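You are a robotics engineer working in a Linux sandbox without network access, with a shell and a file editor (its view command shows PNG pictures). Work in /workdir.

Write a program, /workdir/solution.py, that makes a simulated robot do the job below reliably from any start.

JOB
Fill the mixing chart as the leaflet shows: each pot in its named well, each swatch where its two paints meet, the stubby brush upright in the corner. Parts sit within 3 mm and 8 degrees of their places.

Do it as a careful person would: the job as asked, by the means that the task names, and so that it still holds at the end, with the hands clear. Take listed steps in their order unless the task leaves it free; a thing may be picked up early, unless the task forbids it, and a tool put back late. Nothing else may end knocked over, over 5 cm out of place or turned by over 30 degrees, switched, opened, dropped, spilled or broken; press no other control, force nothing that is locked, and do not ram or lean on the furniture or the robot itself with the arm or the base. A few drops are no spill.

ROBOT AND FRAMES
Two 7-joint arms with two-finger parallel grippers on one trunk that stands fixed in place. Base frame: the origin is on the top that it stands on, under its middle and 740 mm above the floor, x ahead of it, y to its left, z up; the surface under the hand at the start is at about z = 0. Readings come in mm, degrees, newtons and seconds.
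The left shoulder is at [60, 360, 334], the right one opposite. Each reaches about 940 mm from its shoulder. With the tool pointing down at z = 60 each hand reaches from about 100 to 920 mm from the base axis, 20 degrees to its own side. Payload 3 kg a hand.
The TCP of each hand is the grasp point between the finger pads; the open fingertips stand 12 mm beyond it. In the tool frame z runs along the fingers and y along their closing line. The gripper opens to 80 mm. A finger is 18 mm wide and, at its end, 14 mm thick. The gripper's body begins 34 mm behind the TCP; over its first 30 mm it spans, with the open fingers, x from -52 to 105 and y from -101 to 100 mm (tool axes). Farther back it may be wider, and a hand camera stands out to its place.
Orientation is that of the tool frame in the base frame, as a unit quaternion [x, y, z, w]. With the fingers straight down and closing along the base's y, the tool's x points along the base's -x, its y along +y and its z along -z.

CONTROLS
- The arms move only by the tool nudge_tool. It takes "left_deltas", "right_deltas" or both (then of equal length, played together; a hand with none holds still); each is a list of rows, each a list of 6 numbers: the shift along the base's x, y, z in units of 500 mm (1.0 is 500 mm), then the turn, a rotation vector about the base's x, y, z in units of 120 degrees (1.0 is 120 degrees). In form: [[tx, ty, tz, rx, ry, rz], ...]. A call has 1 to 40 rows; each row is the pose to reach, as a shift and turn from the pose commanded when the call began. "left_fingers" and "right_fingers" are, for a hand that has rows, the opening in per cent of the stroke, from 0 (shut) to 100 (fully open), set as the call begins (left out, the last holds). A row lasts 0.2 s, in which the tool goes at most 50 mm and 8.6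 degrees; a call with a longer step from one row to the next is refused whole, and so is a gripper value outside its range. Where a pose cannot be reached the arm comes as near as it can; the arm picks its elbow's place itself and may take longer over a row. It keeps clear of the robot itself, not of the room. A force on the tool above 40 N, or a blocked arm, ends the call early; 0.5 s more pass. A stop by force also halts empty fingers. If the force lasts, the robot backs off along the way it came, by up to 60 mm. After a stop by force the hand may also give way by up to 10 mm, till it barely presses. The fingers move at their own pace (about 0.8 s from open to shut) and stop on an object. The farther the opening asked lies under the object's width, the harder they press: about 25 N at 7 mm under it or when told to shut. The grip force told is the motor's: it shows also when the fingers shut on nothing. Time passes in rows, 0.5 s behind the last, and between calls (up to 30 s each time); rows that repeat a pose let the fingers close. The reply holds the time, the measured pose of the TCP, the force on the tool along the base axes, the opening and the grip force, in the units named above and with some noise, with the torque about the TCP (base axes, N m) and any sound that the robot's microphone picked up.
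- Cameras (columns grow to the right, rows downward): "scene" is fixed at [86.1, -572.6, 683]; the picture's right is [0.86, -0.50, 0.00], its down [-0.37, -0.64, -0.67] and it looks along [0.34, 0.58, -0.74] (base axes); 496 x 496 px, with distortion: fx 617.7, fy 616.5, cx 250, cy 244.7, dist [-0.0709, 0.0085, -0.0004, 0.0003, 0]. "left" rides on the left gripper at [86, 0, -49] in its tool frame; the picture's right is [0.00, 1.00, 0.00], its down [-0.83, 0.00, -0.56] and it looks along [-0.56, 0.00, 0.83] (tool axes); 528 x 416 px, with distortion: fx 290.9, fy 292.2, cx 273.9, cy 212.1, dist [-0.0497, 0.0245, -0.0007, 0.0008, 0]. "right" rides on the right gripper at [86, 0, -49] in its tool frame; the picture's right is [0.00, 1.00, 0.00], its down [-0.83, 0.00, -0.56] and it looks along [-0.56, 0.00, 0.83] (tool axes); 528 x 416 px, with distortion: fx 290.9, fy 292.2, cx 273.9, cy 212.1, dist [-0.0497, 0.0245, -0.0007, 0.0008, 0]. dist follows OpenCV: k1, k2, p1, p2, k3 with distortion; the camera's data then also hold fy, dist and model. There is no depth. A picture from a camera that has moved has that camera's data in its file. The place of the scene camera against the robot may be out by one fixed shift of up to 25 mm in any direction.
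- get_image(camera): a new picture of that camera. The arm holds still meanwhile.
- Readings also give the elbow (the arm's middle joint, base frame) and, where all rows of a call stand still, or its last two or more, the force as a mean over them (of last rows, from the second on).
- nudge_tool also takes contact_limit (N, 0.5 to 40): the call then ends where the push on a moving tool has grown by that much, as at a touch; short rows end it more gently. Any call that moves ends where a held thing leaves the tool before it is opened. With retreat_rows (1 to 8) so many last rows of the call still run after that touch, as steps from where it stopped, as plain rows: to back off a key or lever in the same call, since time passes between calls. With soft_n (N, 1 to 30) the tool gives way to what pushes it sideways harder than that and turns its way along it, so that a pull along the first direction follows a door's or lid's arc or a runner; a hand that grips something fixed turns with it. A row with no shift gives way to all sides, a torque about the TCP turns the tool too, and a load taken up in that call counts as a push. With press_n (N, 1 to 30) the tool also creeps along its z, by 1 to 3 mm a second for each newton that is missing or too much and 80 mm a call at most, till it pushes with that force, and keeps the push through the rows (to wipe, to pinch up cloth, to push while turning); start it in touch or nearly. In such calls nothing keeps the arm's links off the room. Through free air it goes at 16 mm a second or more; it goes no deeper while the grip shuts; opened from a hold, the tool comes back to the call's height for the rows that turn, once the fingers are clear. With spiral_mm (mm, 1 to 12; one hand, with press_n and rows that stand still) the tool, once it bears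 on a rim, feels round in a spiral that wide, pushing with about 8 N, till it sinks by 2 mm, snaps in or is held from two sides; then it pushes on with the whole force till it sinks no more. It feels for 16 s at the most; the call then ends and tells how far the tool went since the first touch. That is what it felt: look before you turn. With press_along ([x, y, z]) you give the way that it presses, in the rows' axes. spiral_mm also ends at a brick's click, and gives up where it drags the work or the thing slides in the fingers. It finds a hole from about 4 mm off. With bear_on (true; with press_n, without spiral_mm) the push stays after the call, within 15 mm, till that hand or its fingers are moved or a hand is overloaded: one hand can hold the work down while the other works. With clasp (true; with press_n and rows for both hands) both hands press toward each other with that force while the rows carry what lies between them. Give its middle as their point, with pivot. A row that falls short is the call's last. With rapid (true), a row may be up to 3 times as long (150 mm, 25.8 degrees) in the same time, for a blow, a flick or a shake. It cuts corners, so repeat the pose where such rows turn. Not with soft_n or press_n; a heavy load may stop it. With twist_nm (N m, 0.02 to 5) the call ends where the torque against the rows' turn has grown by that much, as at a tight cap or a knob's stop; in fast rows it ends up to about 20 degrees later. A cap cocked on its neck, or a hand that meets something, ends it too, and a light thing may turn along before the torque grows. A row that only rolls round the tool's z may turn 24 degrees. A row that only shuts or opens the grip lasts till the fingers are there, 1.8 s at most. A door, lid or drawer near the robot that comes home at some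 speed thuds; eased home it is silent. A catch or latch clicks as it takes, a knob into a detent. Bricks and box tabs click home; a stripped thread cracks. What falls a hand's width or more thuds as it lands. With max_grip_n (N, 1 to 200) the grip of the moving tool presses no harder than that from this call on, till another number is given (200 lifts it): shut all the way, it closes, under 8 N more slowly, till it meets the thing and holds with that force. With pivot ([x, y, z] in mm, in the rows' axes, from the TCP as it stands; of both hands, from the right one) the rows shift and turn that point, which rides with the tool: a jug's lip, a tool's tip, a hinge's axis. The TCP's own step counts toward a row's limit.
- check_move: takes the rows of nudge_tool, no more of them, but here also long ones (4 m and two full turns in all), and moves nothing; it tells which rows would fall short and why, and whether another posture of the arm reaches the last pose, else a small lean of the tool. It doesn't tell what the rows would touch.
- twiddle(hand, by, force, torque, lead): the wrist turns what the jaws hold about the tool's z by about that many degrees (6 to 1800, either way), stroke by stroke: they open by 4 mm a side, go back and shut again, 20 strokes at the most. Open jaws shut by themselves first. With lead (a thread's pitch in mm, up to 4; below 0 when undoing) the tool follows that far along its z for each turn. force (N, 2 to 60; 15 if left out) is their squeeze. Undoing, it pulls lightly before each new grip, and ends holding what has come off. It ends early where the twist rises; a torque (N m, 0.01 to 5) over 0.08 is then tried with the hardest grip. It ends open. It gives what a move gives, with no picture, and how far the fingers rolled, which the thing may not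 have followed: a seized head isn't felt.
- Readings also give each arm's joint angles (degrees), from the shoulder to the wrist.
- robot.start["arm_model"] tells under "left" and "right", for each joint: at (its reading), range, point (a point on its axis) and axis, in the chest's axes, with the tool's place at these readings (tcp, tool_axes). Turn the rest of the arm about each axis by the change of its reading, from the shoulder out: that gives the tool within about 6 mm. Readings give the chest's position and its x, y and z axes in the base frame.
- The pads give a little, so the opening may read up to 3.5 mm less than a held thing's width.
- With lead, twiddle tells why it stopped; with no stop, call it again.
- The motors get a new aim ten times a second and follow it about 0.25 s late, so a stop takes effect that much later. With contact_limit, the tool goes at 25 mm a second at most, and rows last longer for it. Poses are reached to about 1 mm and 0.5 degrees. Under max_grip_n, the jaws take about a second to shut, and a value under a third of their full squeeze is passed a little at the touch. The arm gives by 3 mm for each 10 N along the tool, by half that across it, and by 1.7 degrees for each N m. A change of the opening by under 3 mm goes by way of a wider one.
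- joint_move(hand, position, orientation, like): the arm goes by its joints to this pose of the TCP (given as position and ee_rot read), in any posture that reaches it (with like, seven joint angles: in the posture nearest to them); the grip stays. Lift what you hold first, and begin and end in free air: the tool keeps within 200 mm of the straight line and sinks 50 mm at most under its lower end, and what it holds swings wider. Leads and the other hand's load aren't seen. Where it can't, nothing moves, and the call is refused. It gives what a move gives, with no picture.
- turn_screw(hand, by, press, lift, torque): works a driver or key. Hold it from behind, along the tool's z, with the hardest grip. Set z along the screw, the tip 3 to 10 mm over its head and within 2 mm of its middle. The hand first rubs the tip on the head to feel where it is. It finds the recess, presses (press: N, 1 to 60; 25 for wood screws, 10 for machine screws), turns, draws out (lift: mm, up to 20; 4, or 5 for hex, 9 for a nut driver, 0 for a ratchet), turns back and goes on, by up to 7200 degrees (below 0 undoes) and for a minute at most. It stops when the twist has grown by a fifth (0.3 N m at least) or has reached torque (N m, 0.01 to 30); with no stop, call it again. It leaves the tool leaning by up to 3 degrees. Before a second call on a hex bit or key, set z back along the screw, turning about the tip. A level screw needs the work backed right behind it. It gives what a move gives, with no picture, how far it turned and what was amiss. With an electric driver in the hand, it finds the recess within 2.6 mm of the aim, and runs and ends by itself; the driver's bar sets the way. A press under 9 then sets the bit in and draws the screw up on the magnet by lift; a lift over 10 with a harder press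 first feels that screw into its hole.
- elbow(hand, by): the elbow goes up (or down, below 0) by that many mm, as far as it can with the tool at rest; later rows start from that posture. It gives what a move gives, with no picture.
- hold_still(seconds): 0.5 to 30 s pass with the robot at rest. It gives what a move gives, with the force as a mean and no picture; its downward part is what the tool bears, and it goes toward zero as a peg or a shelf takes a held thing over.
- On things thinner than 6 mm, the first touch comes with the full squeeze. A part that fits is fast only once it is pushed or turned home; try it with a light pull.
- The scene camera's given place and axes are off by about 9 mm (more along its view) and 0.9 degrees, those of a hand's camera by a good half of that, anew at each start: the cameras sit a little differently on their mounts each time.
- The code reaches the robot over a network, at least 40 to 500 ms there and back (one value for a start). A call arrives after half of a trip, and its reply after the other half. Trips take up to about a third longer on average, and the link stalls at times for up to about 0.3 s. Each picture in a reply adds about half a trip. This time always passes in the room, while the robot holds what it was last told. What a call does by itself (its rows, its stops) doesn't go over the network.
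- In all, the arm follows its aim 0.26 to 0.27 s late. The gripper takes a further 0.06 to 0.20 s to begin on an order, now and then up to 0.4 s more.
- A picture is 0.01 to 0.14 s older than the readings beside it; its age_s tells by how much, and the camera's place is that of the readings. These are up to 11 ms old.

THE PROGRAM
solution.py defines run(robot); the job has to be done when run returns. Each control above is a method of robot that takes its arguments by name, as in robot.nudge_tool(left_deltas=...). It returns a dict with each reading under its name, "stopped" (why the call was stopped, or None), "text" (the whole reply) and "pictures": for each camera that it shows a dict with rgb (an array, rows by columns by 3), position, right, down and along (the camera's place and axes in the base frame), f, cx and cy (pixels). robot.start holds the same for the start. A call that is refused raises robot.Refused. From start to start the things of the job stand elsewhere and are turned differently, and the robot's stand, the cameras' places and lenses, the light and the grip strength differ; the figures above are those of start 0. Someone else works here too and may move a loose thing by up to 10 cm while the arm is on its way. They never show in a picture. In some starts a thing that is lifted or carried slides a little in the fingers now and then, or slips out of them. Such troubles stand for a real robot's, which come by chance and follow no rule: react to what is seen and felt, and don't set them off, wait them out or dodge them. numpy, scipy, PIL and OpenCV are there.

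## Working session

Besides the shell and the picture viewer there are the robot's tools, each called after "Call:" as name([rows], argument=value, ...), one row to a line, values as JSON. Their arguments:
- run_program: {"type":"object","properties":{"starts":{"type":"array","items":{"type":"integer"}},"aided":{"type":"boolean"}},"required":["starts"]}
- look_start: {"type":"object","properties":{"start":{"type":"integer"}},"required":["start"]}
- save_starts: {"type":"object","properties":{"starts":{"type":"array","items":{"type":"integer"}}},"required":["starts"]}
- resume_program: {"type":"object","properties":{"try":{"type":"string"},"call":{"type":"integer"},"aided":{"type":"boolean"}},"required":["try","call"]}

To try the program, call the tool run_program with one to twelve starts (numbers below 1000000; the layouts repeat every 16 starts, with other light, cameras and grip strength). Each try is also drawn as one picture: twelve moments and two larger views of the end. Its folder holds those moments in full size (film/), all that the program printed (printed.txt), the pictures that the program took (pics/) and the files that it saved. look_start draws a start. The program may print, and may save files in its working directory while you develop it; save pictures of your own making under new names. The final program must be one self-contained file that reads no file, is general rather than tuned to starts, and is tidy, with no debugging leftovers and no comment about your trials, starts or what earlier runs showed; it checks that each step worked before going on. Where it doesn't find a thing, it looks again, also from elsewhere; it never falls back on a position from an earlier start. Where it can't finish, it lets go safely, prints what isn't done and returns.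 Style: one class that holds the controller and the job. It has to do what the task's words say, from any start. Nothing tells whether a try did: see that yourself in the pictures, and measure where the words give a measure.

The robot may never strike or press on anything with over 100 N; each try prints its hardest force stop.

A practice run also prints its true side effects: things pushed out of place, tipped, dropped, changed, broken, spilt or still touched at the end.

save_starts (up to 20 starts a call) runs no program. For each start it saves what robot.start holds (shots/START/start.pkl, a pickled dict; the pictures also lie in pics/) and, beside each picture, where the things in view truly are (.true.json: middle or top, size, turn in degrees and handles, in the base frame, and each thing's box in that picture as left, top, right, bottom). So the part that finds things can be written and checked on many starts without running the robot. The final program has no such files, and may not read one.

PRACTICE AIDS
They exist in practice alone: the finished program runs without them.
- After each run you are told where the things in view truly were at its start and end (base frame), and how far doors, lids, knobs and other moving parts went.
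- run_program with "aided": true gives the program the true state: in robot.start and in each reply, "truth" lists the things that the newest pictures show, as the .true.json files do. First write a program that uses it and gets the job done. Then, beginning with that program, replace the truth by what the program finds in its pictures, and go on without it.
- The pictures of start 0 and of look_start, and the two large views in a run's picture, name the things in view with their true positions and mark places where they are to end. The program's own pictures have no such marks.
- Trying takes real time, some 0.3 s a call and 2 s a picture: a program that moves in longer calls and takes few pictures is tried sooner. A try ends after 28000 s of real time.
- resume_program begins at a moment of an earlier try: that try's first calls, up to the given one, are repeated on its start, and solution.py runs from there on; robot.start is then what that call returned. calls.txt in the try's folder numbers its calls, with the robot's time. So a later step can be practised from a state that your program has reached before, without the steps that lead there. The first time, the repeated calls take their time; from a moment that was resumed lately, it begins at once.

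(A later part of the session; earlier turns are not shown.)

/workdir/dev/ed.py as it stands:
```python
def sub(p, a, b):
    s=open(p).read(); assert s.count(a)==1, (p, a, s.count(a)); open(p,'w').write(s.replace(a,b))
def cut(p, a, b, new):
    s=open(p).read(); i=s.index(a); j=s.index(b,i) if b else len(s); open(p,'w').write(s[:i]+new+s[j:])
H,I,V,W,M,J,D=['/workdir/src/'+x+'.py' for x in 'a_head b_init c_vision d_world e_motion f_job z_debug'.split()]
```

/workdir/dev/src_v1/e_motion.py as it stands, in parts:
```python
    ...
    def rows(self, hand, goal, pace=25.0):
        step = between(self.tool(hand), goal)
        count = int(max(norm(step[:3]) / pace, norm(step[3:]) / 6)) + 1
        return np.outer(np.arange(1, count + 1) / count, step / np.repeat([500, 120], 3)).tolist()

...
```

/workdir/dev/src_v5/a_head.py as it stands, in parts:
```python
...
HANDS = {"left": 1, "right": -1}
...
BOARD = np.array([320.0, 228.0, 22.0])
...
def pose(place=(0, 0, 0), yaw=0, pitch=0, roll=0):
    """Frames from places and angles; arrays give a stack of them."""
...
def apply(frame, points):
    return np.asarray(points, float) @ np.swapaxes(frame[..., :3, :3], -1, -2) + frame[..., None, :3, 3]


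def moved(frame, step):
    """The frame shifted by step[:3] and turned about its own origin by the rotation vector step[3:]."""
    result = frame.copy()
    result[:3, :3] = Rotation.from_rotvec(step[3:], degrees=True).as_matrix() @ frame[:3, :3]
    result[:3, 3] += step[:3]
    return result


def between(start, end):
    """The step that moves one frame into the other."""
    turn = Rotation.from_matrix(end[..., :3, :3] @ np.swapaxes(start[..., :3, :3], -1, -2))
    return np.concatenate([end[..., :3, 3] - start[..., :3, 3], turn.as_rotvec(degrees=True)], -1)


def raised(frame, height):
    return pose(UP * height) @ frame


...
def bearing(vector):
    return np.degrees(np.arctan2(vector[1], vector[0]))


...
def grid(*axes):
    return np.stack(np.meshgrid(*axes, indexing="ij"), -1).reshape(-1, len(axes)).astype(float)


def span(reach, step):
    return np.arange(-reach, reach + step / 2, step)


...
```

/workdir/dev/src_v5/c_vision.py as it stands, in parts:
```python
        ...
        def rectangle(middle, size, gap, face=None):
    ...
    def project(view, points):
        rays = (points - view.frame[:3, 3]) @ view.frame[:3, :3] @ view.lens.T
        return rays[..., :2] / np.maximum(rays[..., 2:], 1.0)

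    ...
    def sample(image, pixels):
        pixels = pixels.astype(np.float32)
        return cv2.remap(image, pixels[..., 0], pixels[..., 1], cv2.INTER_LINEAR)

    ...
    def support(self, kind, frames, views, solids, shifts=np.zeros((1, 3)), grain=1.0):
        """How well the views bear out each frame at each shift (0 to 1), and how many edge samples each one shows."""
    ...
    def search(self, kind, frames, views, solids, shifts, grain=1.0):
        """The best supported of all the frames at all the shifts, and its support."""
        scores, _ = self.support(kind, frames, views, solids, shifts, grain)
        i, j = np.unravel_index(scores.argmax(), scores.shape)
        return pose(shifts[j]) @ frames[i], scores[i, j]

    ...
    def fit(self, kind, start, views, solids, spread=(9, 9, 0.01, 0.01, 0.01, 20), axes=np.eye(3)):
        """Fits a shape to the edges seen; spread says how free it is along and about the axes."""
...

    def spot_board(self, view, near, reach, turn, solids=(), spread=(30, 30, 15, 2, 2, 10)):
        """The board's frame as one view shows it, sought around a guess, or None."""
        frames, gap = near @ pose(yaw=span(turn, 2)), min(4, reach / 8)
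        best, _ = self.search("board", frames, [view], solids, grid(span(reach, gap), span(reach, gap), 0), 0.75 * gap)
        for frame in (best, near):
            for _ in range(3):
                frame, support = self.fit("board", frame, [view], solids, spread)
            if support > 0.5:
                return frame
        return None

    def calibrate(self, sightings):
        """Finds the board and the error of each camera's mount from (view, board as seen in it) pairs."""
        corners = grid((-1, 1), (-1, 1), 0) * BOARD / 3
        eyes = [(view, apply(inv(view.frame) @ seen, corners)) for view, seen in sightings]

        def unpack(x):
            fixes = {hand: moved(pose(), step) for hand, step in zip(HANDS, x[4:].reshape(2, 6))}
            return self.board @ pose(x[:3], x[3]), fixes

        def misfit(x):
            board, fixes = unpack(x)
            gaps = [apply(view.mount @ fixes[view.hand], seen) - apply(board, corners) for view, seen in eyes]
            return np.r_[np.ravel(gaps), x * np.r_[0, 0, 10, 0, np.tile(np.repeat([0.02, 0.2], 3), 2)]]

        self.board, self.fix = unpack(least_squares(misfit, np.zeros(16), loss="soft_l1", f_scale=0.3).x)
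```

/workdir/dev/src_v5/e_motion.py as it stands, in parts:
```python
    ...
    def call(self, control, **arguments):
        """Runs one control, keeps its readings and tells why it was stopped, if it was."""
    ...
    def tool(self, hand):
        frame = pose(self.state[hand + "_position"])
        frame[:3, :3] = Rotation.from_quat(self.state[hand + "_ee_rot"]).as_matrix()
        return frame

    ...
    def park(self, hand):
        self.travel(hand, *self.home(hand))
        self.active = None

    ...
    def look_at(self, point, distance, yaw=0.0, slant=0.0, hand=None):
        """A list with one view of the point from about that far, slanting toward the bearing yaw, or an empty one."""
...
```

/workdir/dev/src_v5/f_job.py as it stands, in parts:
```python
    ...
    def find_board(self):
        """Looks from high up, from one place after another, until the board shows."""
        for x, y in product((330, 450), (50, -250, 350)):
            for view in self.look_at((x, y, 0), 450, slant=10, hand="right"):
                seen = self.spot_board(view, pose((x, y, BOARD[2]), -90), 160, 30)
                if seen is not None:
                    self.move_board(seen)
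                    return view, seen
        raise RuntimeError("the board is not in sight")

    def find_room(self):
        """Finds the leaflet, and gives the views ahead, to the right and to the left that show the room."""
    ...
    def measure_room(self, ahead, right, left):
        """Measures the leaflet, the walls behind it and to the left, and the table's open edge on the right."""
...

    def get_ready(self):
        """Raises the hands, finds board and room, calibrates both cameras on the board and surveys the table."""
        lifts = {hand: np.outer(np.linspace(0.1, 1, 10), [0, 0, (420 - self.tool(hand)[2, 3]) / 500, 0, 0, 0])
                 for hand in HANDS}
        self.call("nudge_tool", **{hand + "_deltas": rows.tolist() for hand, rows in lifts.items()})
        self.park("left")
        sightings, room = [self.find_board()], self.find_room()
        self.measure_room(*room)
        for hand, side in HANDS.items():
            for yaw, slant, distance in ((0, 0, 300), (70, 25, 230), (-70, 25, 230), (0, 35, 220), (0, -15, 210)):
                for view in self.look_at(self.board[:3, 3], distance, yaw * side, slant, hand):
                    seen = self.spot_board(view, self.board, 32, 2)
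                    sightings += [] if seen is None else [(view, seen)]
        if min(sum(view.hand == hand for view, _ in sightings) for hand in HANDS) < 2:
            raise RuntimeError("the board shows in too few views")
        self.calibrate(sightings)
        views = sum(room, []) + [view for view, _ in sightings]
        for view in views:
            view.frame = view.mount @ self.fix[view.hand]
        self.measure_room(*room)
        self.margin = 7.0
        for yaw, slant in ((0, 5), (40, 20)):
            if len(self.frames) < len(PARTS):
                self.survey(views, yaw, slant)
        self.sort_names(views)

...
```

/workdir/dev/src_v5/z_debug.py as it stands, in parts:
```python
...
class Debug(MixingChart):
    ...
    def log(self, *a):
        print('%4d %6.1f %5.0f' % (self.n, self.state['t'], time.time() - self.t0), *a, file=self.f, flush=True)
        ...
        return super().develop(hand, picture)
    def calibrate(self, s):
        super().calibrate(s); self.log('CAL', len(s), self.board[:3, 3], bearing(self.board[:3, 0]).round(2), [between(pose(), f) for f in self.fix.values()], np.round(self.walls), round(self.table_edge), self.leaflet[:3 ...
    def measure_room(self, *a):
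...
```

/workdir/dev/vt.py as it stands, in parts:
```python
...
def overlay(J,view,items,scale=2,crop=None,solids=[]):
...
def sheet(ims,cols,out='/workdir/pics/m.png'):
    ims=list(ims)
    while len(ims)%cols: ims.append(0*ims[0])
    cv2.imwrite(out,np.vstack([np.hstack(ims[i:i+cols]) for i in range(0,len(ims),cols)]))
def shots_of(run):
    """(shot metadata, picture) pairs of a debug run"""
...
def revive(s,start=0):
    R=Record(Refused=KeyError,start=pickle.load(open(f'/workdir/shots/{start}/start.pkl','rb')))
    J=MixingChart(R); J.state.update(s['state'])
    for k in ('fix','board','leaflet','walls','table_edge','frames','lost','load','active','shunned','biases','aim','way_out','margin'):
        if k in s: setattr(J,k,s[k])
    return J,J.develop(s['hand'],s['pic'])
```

```bash
cd /workdir; cat > /tmp/a.py <<'E'
exec(open('/workdir/dev/vt.py').read())
S=shots_of('017_start101')
print([(i,s['n']) for i,s in enumerate(S) if 176<s['n']<262])
s=[s for s in S if s['n']>226][0]
J0,_=revive(s,5); T=J0.frames['white pot']; print(T, J0.leaflet)
ims=[]
for i,s in enumerate(S):
    if 176<s['n']<262:
        J,v=revive(s,5)
        if J.support('pot',T[None],[v],[])[1]>20: ims.append((norm(v.frame[:3,3]-T[:3,3]),overlay(J,v,[('pot',T),('leaflet',J.leaflet)],scale=2,crop=500)))
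ims.sort(key=lambda a:a[0]); sheet([a[1] for a in ims[:3]],3)
E
python3 /tmp/a.py
```

```text
[(35, 183), (36, 186), (37, 189), (38, 192), (39, 195), (40, 198), (41, 203), (42, 206), (43, 209), (44, 212), (45, 217), (46, 220), (47, 223), (48, 226), (49, 231), (50, 238), (51, 244), (52, 248), (53, 255), (54, 261)]
[[  0.    -0.74   0.68 540.47]
 [  0.     0.68   0.74 290.84]
 [ -1.    -0.     0.    15.  ]
 [  0.     0.     0.     1.  ]] [[  0.01   0.5   -0.86 565.49]
 [ -1.    -0.    -0.01  77.33]
 [ -0.     0.86   0.5    5.21]
 [  0.     0.     0.     1.  ]]
```

View /workdir/pics/m.png

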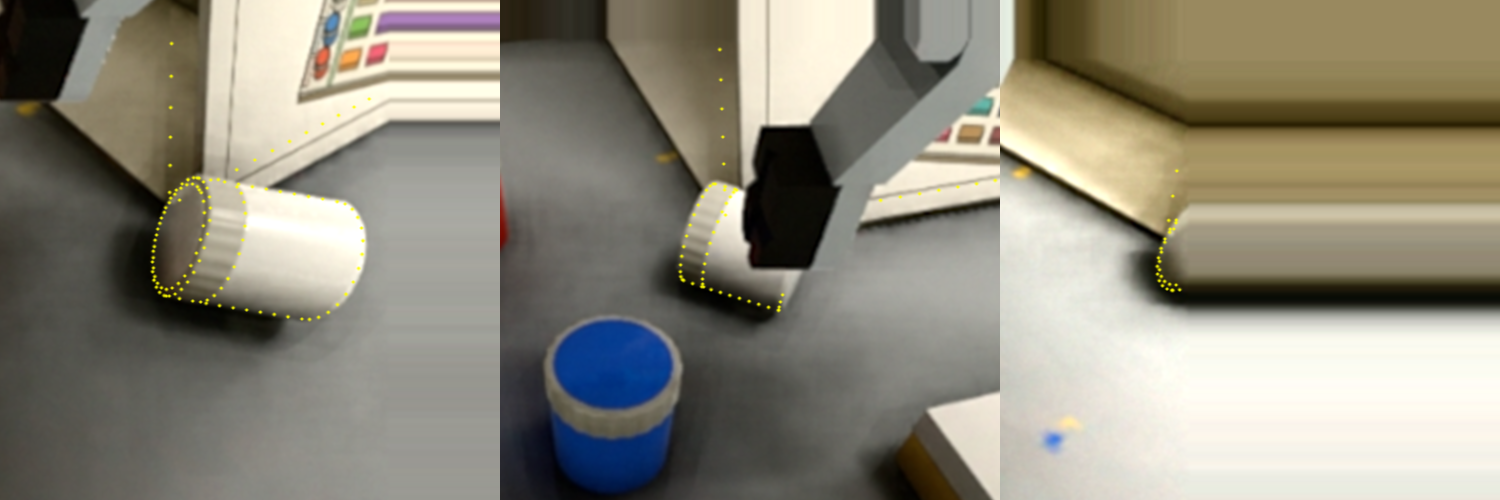

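```bash
cd /workdir; cat > dev/t_cal.py <<'E'
exec(open('/workdir/dev/vt.py').read())
def load(run):
    S=shots_of(run); lay=int(run.split('start')[1])%16
    S=[s for s in S if s['margin']>10]
    out=[revive(s,lay) for s in S]
    return S,[v for _,v in out],out[-1][0]
if __name__=='__main__':
  for run in sys.argv[1:]:
    S,V,J=load(run); print(run,len(V),J.board[:3,3],bearing(J.board[:3,0]))
    si=[]
    for i in [0]+list(range(4,len(V))):
        v=V[i]; seen=J.spot_board(v,pose((330,50,22),-90),160,30) if i==0 else J.spot_board(v,J.board,32,2)
        si.append((i,v,seen))
    J.calibrate([(v,s) for _,v,s in si if s is not None])
    ims=[]
    for i,v,s in si:
        if s is None: print(i,v.hand,None); ims.append(overlay(J,v,[('board',J.board)],1)); continue
        sup=J.support('board',s[None],[v],[])
        ims.append(overlay(J,v,[('board',s)],1))
        w=v.mount@J.fix[v.hand]@inv(v.frame)@s
        print(i,v.hand,between(J.board,w),'%.2f %d'%(sup[0].item(),sup[1].item()))
    sheet(ims[1:7],3)
E
python3 dev/t_cal.py 017_start108 017_start111; python3 - <<'E'
import json,glob
for f in sorted(glob.glob('/workdir/shots/5/pics/*scene*.true.json')):
    d=json.load(open(f)); print(type(d), [ (t.get('name'),) for t in (d if isinstance(d,list) else d.get('things',[]))][-8:])
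E
```

```text
017_start108 14 [345.49  70.02  22.  ] -89.77479569797936
0 right [-0.05  0.11 -0.15 -0.01  0.07 -0.  ] 0.67 533
4 left [-0.05 -0.35 -1.45 -0.   -0.18  0.08] 0.79 525
5 left [-0.09  0.04 -0.03 -0.04  0.03 -0.02] 0.73 491
6 left [ 0.01 -0.13  1.3   0.45  0.1   0.02] 0.64 487
7 left None
8 left [-0.26  0.27  4.42  2.15 -0.55 -0.14] 0.53 505
9 right [-0.15 -0.18  0.19 -0.03 -0.01  0.  ] 0.69 521
10 right [ 0.22  0.    0.18 -0.09  0.14 -0.02] 0.85 470
11 right [ 0.35  0.16  0.17  0.18  0.1  -0.01] 0.87 475
12 right [ 0.58  0.03 -0.12  0.07  0.   -0.02] 0.85 513
13 right [-0.41  0.02  0.37 -0.1   0.02  0.07] 0.85 496
017_start111 14 [346.65 114.85  22.  ] -89.40261731063592
0 right [ 0.1   0.11 -0.14  0.09 -0.08  0.03] 0.71 532
4 left [ 0.57 -0.2   2.83  0.33  0.21 -0.15] 0.79 516
5 left [-0.1   0.11 -3.66 -0.46  4.95  0.06] 0.55 465
6 left [-0.57  0.08  0.48  1.44  2.61  0.03] 0.66 456
7 left None
8 left [-0.97  0.8  -4.97  0.21  3.03 -0.25] 0.55 490
9 right [-0.23 -0.17  0.05 -0.05 -0.03 -0.01] 0.73 520
10 right [ 0.48 -0.09  0.48 -0.04 -0.05 -0.03] 0.88 459
11 right [ 0.09 -0.18 -0.17 -0.1   0.01  0.  ] 0.89 477
12 right [ 0.61  0.28 -0.   -0.05 -0.01 -0.01] 0.87 511
13 right [-0.23 -0.38  0.19  0.02 -0.02 -0.03] 0.85 494
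<class 'dict'> [('pale pink swatch',), ('mint swatch',), ('grey swatch',), ('leaf green swatch',), ('violet swatch',), ('teal swatch',), ('navy swatch',), ('orange swatch',)]
```

View /workdir/pics/m.png

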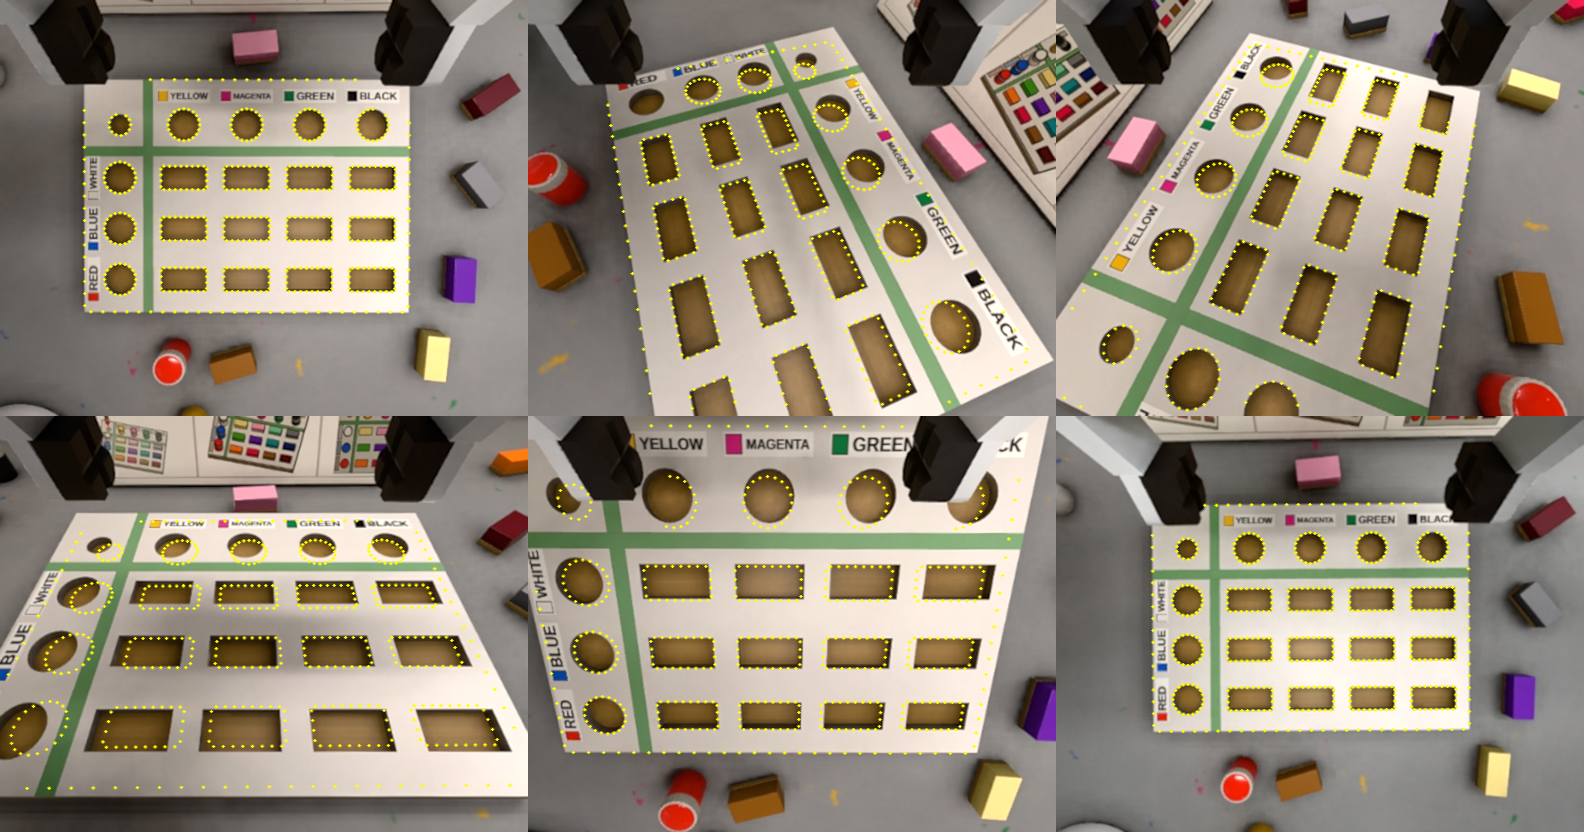

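```bash
cd /workdir; cat > /tmp/e.py <<'E'
exec(open('/workdir/dev/ed.py').read())
s=open(V).read()
i=s.index("    def spot_board(")
s=s[:i]+'''    def spot_board(self, view, near, reach, turn, solids=(), spread=(30, 30, 15, 2, 2, 10)):
        """The board's frame as one view shows it, sought around a guess and at the heights allowed, or None."""
        frames, gap, fits = near @ pose(yaw=span(turn, 2)), min(4, reach / 8), []
        shifts = grid(span(reach, gap), span(reach, gap), 0)
        starts = [self.search("board", raised(frames, height), [view], solids, shifts, 0.75 * gap)[0]
                  for height in span(spread[2] // 5 * 5, 5)]
        for frame in (*starts, near):
            for _ in range(3):
                frame, support = self.fit("board", frame, [view], solids, spread)
            fits.append((support, frame))
        support, frame = max(fits, key=lambda entry: entry[0])
        return frame if support > 0.5 else None

    def calibrate(self, views, reach):
        """Finds the board and the error of each camera's mount from views of the board; tells whether they agree."""
        corners = grid((-1, 1), (-1, 1), 0) * BOARD / 3
        sightings = [(view, self.spot_board(view, self.board, reach, 2)) for view in views]
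        eyes = [(view, apply(inv(view.frame) @ seen, corners)) for view, seen in sightings if seen is not None]

        def unpack(x):
            fixes = {hand: moved(pose(), step) for hand, step in zip(HANDS, x[4:].reshape(2, 6))}
            return self.board @ pose(x[:3], x[3]), fixes

        def gaps(board, fixes):
            return [apply(view.mount @ fixes[view.hand], seen) - apply(board, corners) for view, seen in eyes]

        def misfit(x):
            return np.r_[np.ravel(gaps(*unpack(x))), x * np.r_[0, 0, 10, 0, np.tile(np.repeat([0.02, 0.2], 3), 2)]]

        self.board, self.fix = unpack(least_squares(misfit, np.zeros(16), loss="soft_l1", f_scale=0.3).x)
        agreeing = [view.hand for (view, _), gap in zip(eyes, gaps(self.board, self.fix)) if abs(gap).max() < 1.5]
        return min(map(agreeing.count, HANDS)) >= 3
'''
open(V,'w').write(s)
E
python3 /tmp/e.py; tail -c 300 dev/src_v5/c_vision.py | cat -A | tail -3; echo >> src/c_vision.py
cat > dev/t_cal.py <<'E'
exec(open('/workdir/dev/vt.py').read())
import os
from multiprocessing import Pool
def load(run):
    S=shots_of(run); lay=int(run.split('start')[1])%16
    S=[s for s in S if s['margin']>10]
    out=[revive(s,lay) for s in S]
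    return S,[v for _,v in out],out[-1][0]
def one(run):
    S,V,J=load(run); t=time.time(); out=run[4:]
    W=[V[0]]+V[4:]
    for reach in (32,8,8):
        old=J.fix; ok=J.calibrate(W,reach)
        for v in V: v.frame=v.mount@J.fix[v.hand]
        out+=' | %s %.1f %.1f'%('ok' if ok else 'NO',*[norm(between(old[h],J.fix[h])[:3]) for h in HANDS])
    sup=[J.support('board',J.board[None],[v],[])[0].item() for v in W]
    pickle.dump((J.fix,J.board),open('/tmp/cal_%s.pkl'%run,'wb'))
    return out+' %s %.2f minsup %.2f %.0fs'%(J.board[:2,3],bearing(J.board[:3,0]),min(sup),time.time()-t)
if __name__=='__main__':
    runs=sorted(os.path.basename(p) for a in sys.argv[1:] for p in glob.glob('/workdir/runs/%s*'%a))
    with Pool(2) as p:
        for r in p.imap(one,runs): print(r)
E
OMP_NUM_THREADS=1 python3 dev/t_cal.py 017 016
```

```text
$
        self.board, self.fix = unpack(least_squares(misfit, np.zeros(16), loss="soft_l1", f_scale=0.3).x)$
$
start28 | ok 4.7 7.7 | ok 0.0 0.0 | ok 0.0 0.0 [350.25  69.74] -89.96 minsup 0.72 24s
start29 | ok 7.5 4.8 | ok 0.0 0.0 | ok 0.0 0.0 [351.03 -29.48] -90.01 minsup 0.72 23s
start30 | ok 7.7 8.0 | ok 0.0 0.0 | ok 0.0 0.0 [351.02 170.25] -89.98 minsup 0.74 20s
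start31 | ok 7.4 7.7 | ok 0.0 0.0 | ok 0.0 0.0 [351.58 120.03] -89.91 minsup 0.69 21s
start32 | ok 7.8 4.3 | ok 0.0 0.0 | ok 0.0 0.0 [351.57 169.52] -89.95 minsup 0.66 25s
start39 | ok 4.4 6.8 | ok 0.0 0.0 | ok 0.0 0.0 [350.95 170.49] -89.99 minsup 0.76 23s
start40 | ok 7.5 7.8 | ok 0.0 0.0 | ok 0.0 0.0 [351.43  20.25] -90.01 minsup 0.66 22s
start41 | ok 3.6 7.6 | ok 0.0 0.0 | ok 0.0 0.0 [350.84 168.77] -89.94 minsup 0.64 22s
start44 | ok 9.3 8.6 | ok 0.0 0.0 | ok 0.0 0.0 [351.1   70.47] -90.00 minsup 0.67 24s
start45 | ok 5.0 10.3 | ok 0.0 0.0 | ok 0.0 0.0 [351.57 -30.59] -89.99 minsup 0.65 26s
start46 | ok 3.4 6.6 | ok 0.0 0.0 | ok 0.0 0.0 [350.45 170.  ] -89.96 minsup 0.76 25s
start47 | ok 3.3 13.3 | ok 0.0 0.0 | ok 0.0 0.0 [350.49 119.04] -90.01 minsup 0.65 21s
start100 | ok 6.2 7.3 | ok 0.0 0.0 | ok 0.0 0.0 [351.34 169.87] -90.04 minsup 0.67 26s
start101 | ok 7.5 5.7 | ok 0.0 0.0 | ok 0.0 0.0 [351.71 119.54] -89.97 minsup 0.74 24s
start102 | ok 10.5 11.2 | ok 0.0 0.0 | ok 0.0 0.0 [350.46  70.63] -90.01 minsup 0.67 22s
start106 | ok 5.9 6.1 | ok 0.0 0.0 | ok 0.0 0.0 [350.75 169.13] -89.99 minsup 0.56 22s
start107 | ok 7.7 13.3 | ok 0.0 0.0 | ok 0.0 0.0 [350.18 169.32] -90.02 minsup 0.61 20s
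start108 | ok 15.8 3.7 | ok 0.0 0.0 | ok 0.0 0.0 [350.17  69.26] -90.08 minsup 0.66 20s
start109 | ok 7.1 4.9 | ok 0.0 0.0 | ok 0.0 0.0 [351.53 -30.05] -90.03 minsup 0.75 21s
start110 | ok 15.1 6.4 | ok 0.0 0.0 | ok 0.0 0.0 [350.34 170.43] -90.05 minsup 0.70 21s
start111 | ok 12.9 7.4 | ok 0.0 0.0 | ok 0.0 0.0 [350.24 119.53] -89.82 minsup 0.71 23s
start97 | ok 5.8 6.8 | ok 0.0 0.0 | ok 0.0 0.0 [350.53 170.1 ] -89.97 minsup 0.68 24s
start98 | ok 4.7 11.2 | ok 0.0 0.0 | ok 0.0 0.0 [350.51  69.55] -90.04 minsup 0.63 26s
start99 | ok 6.4 7.0 | ok 0.0 0.0 | ok 0.2 0.1 [300.52  69.55] -90.04 minsup 0.68 25s
```

```bash
cd /workdir; cat > /tmp/e.py <<'E'
exec(open('/workdir/dev/ed.py').read())
sub(V,"spread=(30, 30, 15, 2, 2, 10)","spread=(30, 30, 20, 2, 2, 10)")
sub(J,'''        """Looks from high up, from one place after another, until the board shows."""''','''        """Looks from high up, from one place after another, until the board shows, and gives that view."""''')
sub(J,"                    return view, seen\n","                    return view\n")
cut(J,"    def get_ready(self):","        self.margin = 7.0\n",'''    def study_board(self, views):
        """Adds views of the board by both cameras to the given ones, until they agree on where it is."""
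        for turn in (0, 20):
            for hand, side in HANDS.items():
                for yaw, slant, distance in ((0, 0, 300), (70, 25, 230), (-70, 25, 230), (0, 35, 220), (0, -15, 210)):
                    views += self.look_at(self.board[:3, 3], distance, (yaw + turn) * side, slant, hand)
            self.calibrate(views, 32)
            if self.calibrate(views, 8):
                return
        raise RuntimeError("the views of the board do not agree")

    def get_ready(self):
        """Raises the hands, finds board and room, calibrates both cameras on the board and surveys the table."""
        lifts = {hand: np.outer(np.linspace(0.1, 1, 10), [0, 0, (420 - self.tool(hand)[2, 3]) / 500, 0, 0, 0])
                 for hand in HANDS}
        self.call("nudge_tool", **{hand + "_deltas": rows.tolist() for hand, rows in lifts.items()})
        self.park("left")
        views, room = [self.find_board()], self.find_room()
        self.measure_room(*room)
        self.study_board(views)
        views += sum(room, [])
        self.correct(views)
        self.measure_room(*room)
''')
sub(V,'''        agreeing = [view.hand''','''        self.correct(views)
        agreeing = [view.hand''')
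sub(V,'''        return min(map(agreeing.count, HANDS)) >= 3
''','''        return min(map(agreeing.count, HANDS)) >= 3

    def correct(self, views):
        for view in views:
            view.frame = view.mount @ self.fix[view.hand]
''')
sub(D,'''    def calibrate(self, s):
        super().calibrate(s); self.log('CAL', len(s), self.board[:3, 3], bearing(self.board[:3, 0]).round(2), [between(pose(), f) for f in self.fix.values()], np.round(self.walls), round(self.table_edge), self.leaflet[:3, 3])''','''    def calibrate(self, s, reach):
        r = super().calibrate(s, reach); self.log('CAL', r, len(s), self.board[:3, 3], bearing(self.board[:3, 0]).round(2), [between(pose(), f) for f in self.fix.values()]); return r''')
E
python3 /tmp/e.py; sed -n '/def get_ready/,/def survey/p' src/f_job.py | tail -12
for r in runs/01[567]_*; do n=${r##*start}; echo "$((n%16)) $n $(grep ROOM $r/log.txt | cut -d' ' -f1-99 | sed 's/.*ROOM//' | tr '\n' ' ') board $(grep CAL $r/log.txt | tail -1 | sed 's/.*CAL [0-9]*//' | cut -c1-16)"; done | sort -n
```

```text
        self.measure_room(*room)
        self.study_board(views)
        views += sum(room, [])
        self.correct(views)
        self.measure_room(*room)
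        self.margin = 7.0
        for yaw, slant in ((0, 5), (40, 20)):
            if len(self.frames) < len(PARTS):
                self.survey(views, yaw, slant)
        self.sort_names(views)

    def survey(self, views, yaw, slant):
0 16  board  [351.45 169.47 
0 32  [747. 762.] -428 [547. 212.   8.]  [744. 765.] -422 [544. 213.   5.]  board  [351.57 169.52 
1 17  board  [350.1  170.82 
1 97  [743. 778.] -427 [525. 222.   4.]  [743. 777.] -422 [525. 230.   4.]  board  [350.52 170.1  
2 18  board  [351.45  69.66 
2 98  [738. 678.] -515 [542. 127.   4.]  [741. 683.] -525 [553. 114.   5.]  board  [350.51  69.55 
3 19  board  [300.5   69.67 
3 99  [697. 671.] -519 [493.  76.   6.]  [692. 676.] -526 [500.  73.   5.]  board  [300.5   69.43 
4 100  [746. 776.] -432 [538. 191.   8.]  [742. 774.] -425 [534. 184.   6.]  board  [351.33 169.87 
4 20  board  [351.54 169.77 
5 101  [734. 717.] -476 [562.  63.   6.]  [743. 724.] -472 [565.  77.   5.]  board  [351.7  119.55 
5 21  board  [351.85 119.57 
6 102  [747. 669.] -533 [569.  87.   6.]  [741. 678.] -521 [553. 101.   5.]  board  [350.46  70.63 
6 22  board  [351.69  69.36 
7 23  board  [350.16 169.29 
7 39  [749. 783.] -428 [563. 180.   7.]  [743. 774.] -422 [545. 171.   7.]  board  [350.94 170.49 
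8 24  board  [350.43  19.04 
8 40  [735. 637.] -571 [543.  20.   4.]  [740. 633.] -572 [554.  23.   5.]  board  [351.42  20.25 
9 25  board  [350.01 169.56 
9 41  [747. 779.] -435 [565. 162.   5.]  [743. 779.] -423 [561. 169.   5.]  board  [350.83 168.77 
10 106  [742. 761.] -432 [552. 172.   7.]  [742. 776.] -423 [540. 170.   9.]  board  [350.75 169.13 
10 26  board  [350.22 169.44 
11 107  [745. 757.] -421 [551. 186.   3.]  [740. 767.] -426 [546. 190.   7.]  board  [350.19 169.32 
11 27  board  [350.8  170.85 
12 108  [732. 662.] -522 [524. -17.   7.]  [742. 676.] -526 [538. -15.   5.]  board  [350.23  69.38 
12 28  [732. 678.] -515 [522. -10.   2.]  [741. 677.] -522 [539. -14.   5.]  board  [350.25  69.73 
12 44  [744. 675.] -527 [554. -16.   7.]  [736. 674.] -522 [534. -12.   7.]  board  [351.1   70.47 
13 109  [745. 573.] -620 [543. -13.   5.]  [743. 574.] -622 [543. -15.   5.]  board  [351.52 -30.05 
13 29  [728. 590.] -624 [524. -24.   6.]  [740. 575.] -621 [542. -15.   5.]  board  [351.03 -29.48 
13 45  [747. 580.] -631 [553. -21.   7.]  [743. 573.] -623 [543. -16.   5.]  board  [351.53 -30.58 
14 110  [755. 755.] -429 [569. 176.   4.]  [742. 768.] -422 [562. 170.   5.]  board  [350.31 170.47 
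14 30  [721. 777.] -407 [537. 180.   6.]  [742. 780.] -422 [562. 170.   5.]  board  [351.01 170.25 
14 46  [733. 778.] -421 [545. 166.   6.]  [743. 774.] -422 [561. 170.   5.]  board  [350.46 170.   
15 111  [743. 734.] -480 [549.  97.   6.]  [741. 727.] -472 [553. 113.   5.]  board  [350.36 119.58 
15 31  [743. 709.] -484 [561. 101.   7.]  [743. 727.] -472 [553. 112.   5.]  board  [351.58 120.03 
15 47  [733. 723.] -479 [541.  95.   7.]  [741. 726.] -473 [551. 112.   5.]  board  [350.51 119.04 
```

```bash
cd /workdir; cat > /tmp/a.py <<'E'
exec(open('/workdir/dev/vt.py').read())
ims=[]
for run,lay,idx in (('017_start101',5,(1,47)),('017_start102',6,(1,))):
    S=shots_of(run); last=S[22]
    for i in idx:
        J,v=revive(S[i],lay); J.fix=last['fix']; v.frame=v.mount@J.fix[v.hand]
        print(J.support('leaflet',last['leaflet'][None],[v],[]), between(pose(roll=60,yaw=-90),last['leaflet']))
        ims.append(overlay(J,v,[('leaflet',last['leaflet'])],scale=2))
sheet(ims[:2],2)
E
python3 /tmp/a.py
```

```text
(array([[0.75]]), array([[143.]])) [565.49  77.33   5.21   0.24   0.18   0.41]
(array([[0.21]]), array([[15.]])) [565.49  77.33   5.21   0.24   0.18   0.41]
(array([[0.74]]), array([[160.]])) [553.12 100.66   5.46   0.11  -0.1   -2.21]
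```

View /workdir/pics/m.png

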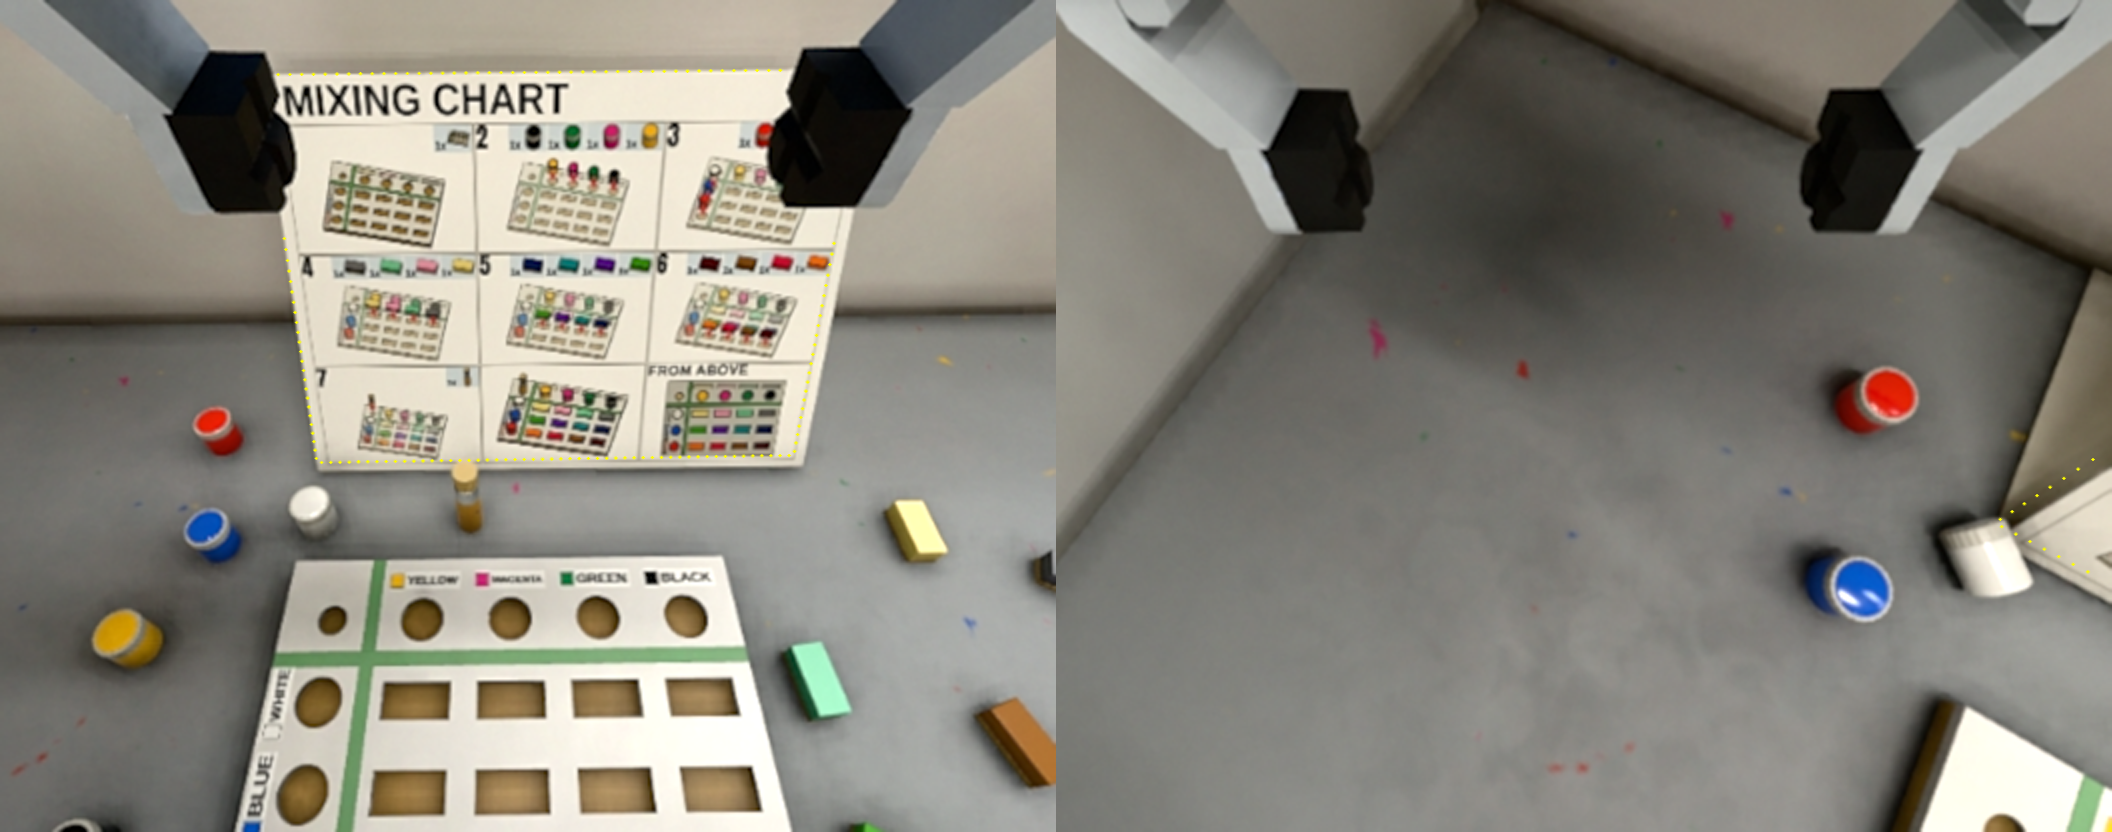

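```bash
cd /workdir; cat > /tmp/a.py <<'E'
exec(open('/workdir/dev/vt.py').read())
S=shots_of('017_start101'); last=S[22]; V=[]
for i,s in enumerate(S[:60]):
    J,v=revive(s,5); J.fix=last['fix']; v.frame=v.mount@J.fix[v.hand]
    if J.support('leaflet',last['leaflet'][None],[v],[])[1]>35 and i<22: V.append(v)
print(len(V))
T=last['leaflet']
for d in ((0,0,0),(-10,-7,0),(-12,-9,0)):
    F=pose(d)@T
    for _ in range(3): F,s=J.fit('leaflet',F,V,[],(9,9,5,3,3,3))
    print(between(pose(roll=60,yaw=-90),F),s)
J,v=revive(S[1],5); J.fix=last['fix']; v.frame=v.mount@J.fix[v.hand]
P=grid(np.arange(317,-20,-.5),np.arange(-230,230,.5),0)[:,[1,0,2]].reshape(674,920,3)
I=J.sample(v.light,J.project(v,apply(F,P)))
I=(np.clip(I/np.percentile(I,99),0,1)**(1/2.2)*255).astype(np.uint8)[:,:,::-1].copy()
g=I.mean(2)
from scipy.signal import find_peaks
col=np.median(g[250:620],0); row=np.median(g[:,100:820],1)
print('u',-230+.5*find_peaks(-col,prominence=8)[0]); print('v',317-.5*find_peaks(-row,prominence=8)[0])
print('ue',-230+.5*find_peaks(abs(np.gradient(col)),prominence=3)[0]); print('ve',317-.5*find_peaks(abs(np.gradient(row)),prominence=3)[0])
cv2.rectangle(I,(40,40),(880,634),(0,0,255),1)
cv2.imwrite('/workdir/pics/m.png',I)
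E
python3 /tmp/a.py
```

```text
6
[564.01  77.71   5.46   0.11  -0.1   -0.08] 0.6109527389784366
[554.58  74.38   6.42  -0.12   0.19  -0.12] 0.7778494992702127
[554.63  69.12   6.27  -0.12   4.01  -0.11] 0.6242186865771604
u [-220.5 -207.5 -162.  -141.  -127.5 -112.   -72.5  -36.5  -24.5   -4.    12.5   19.    21.5   27.    64.    99.5  110.5  134.5  164.5  197.5]
v [310.5 270.5 258.  224.5 198.  180.5 168.5 138.  109.5  92.   75.5  65.5  60.   47.   36.5  -2.5]
ue [-218.  -210.5 -206.5 -168.  -161.  -157.  -129.  -115.5 -105.   -74.5  -71.   -46.5  -42.5  -38.5  -35.   -25.   -21.5   -5.5   -2.     7.5   11.    17.5   19.5   25.5
   31.    35.5   39.5   61.    65.5   87.5   91.5   98.   129.5  173.5  179.5  197.   208.5  209.5]
ve [304.  272.5 270.  259.5 253.  240.5 219.5 194.  192.  182.  179.  176.5 171.  165.5 149.  139.  123.5 114.  105.5 103.5  94.   90.5  76.   71.   68.   66.5  63.5  60.5
  58.5  44.   37.   15.    0.5]
```

View /workdir/pics/m.png

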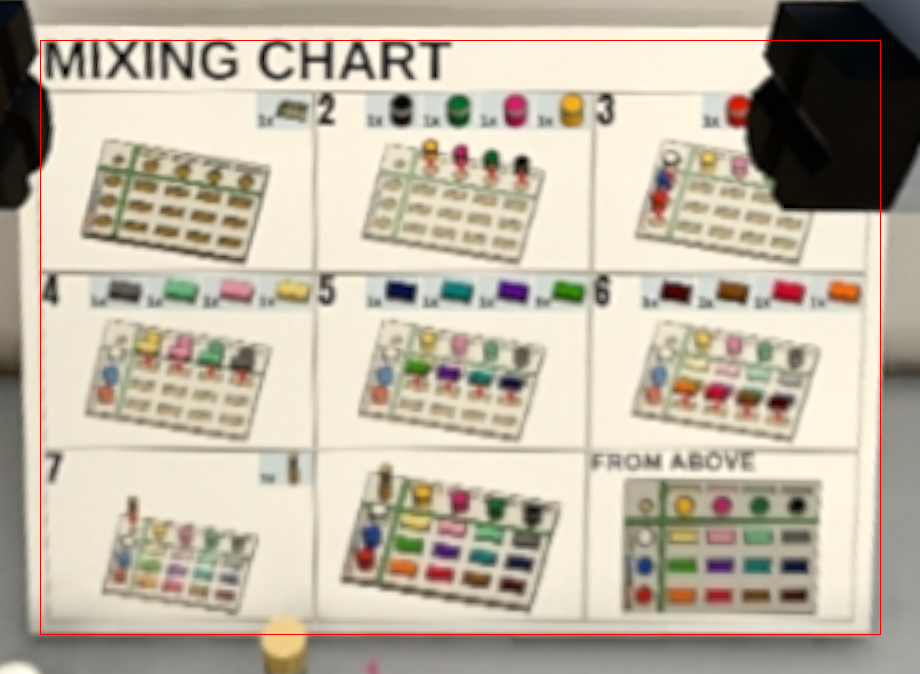

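```bash
cd /workdir; sed -i 's/for d in ((0,0,0),(-10,-7,0),(-12,-9,0)):/for d in ((-10,-7,0),):/' /tmp/a.py; python3 /tmp/a.py | cut -c1-260
```

```text
6
[554.58  74.38   6.42  -0.12   0.19  -0.12] 0.7778494992702127
u [-213.5 -200.5 -158.  -134.5 -120.5 -108.   -67.   -31.5  -19.     0.5   18.    31.5   67.   102.5  113.5  137.   167.   201. ]
v [307.  302.5 290.  269.  256.5 229.5 206.  198.5 181.5 170.  139.5 111.   93.5  66.   48.   37.5   6.5  -2.5]
ue [-210.5 -202.  -199.  -172.5 -160.5 -150.  -149.  -121.5 -109.5  -99.   -68.5  -65.5  -42.5  -41.5  -37.   -33.5  -28.   -20.5  -17.    -1.     2.5   15.    29.5   39.
   44.    65.5   68.5   91.5  101.5  103.5  169.   172.5  179.5  183.5  199.5  202.5  210. ]
ve [313.5 300.5 289.5 270.  268.  258.  255.5 251.5 237.5 219.5 210.5 194.5 183.  180.  177.  172.  167.  150.5 125.  115.5 107.5  96.   92.5  71.5  68.   65.   62.5  45.5
  38.   21.   18.5  16.    7.5   0.5]
```

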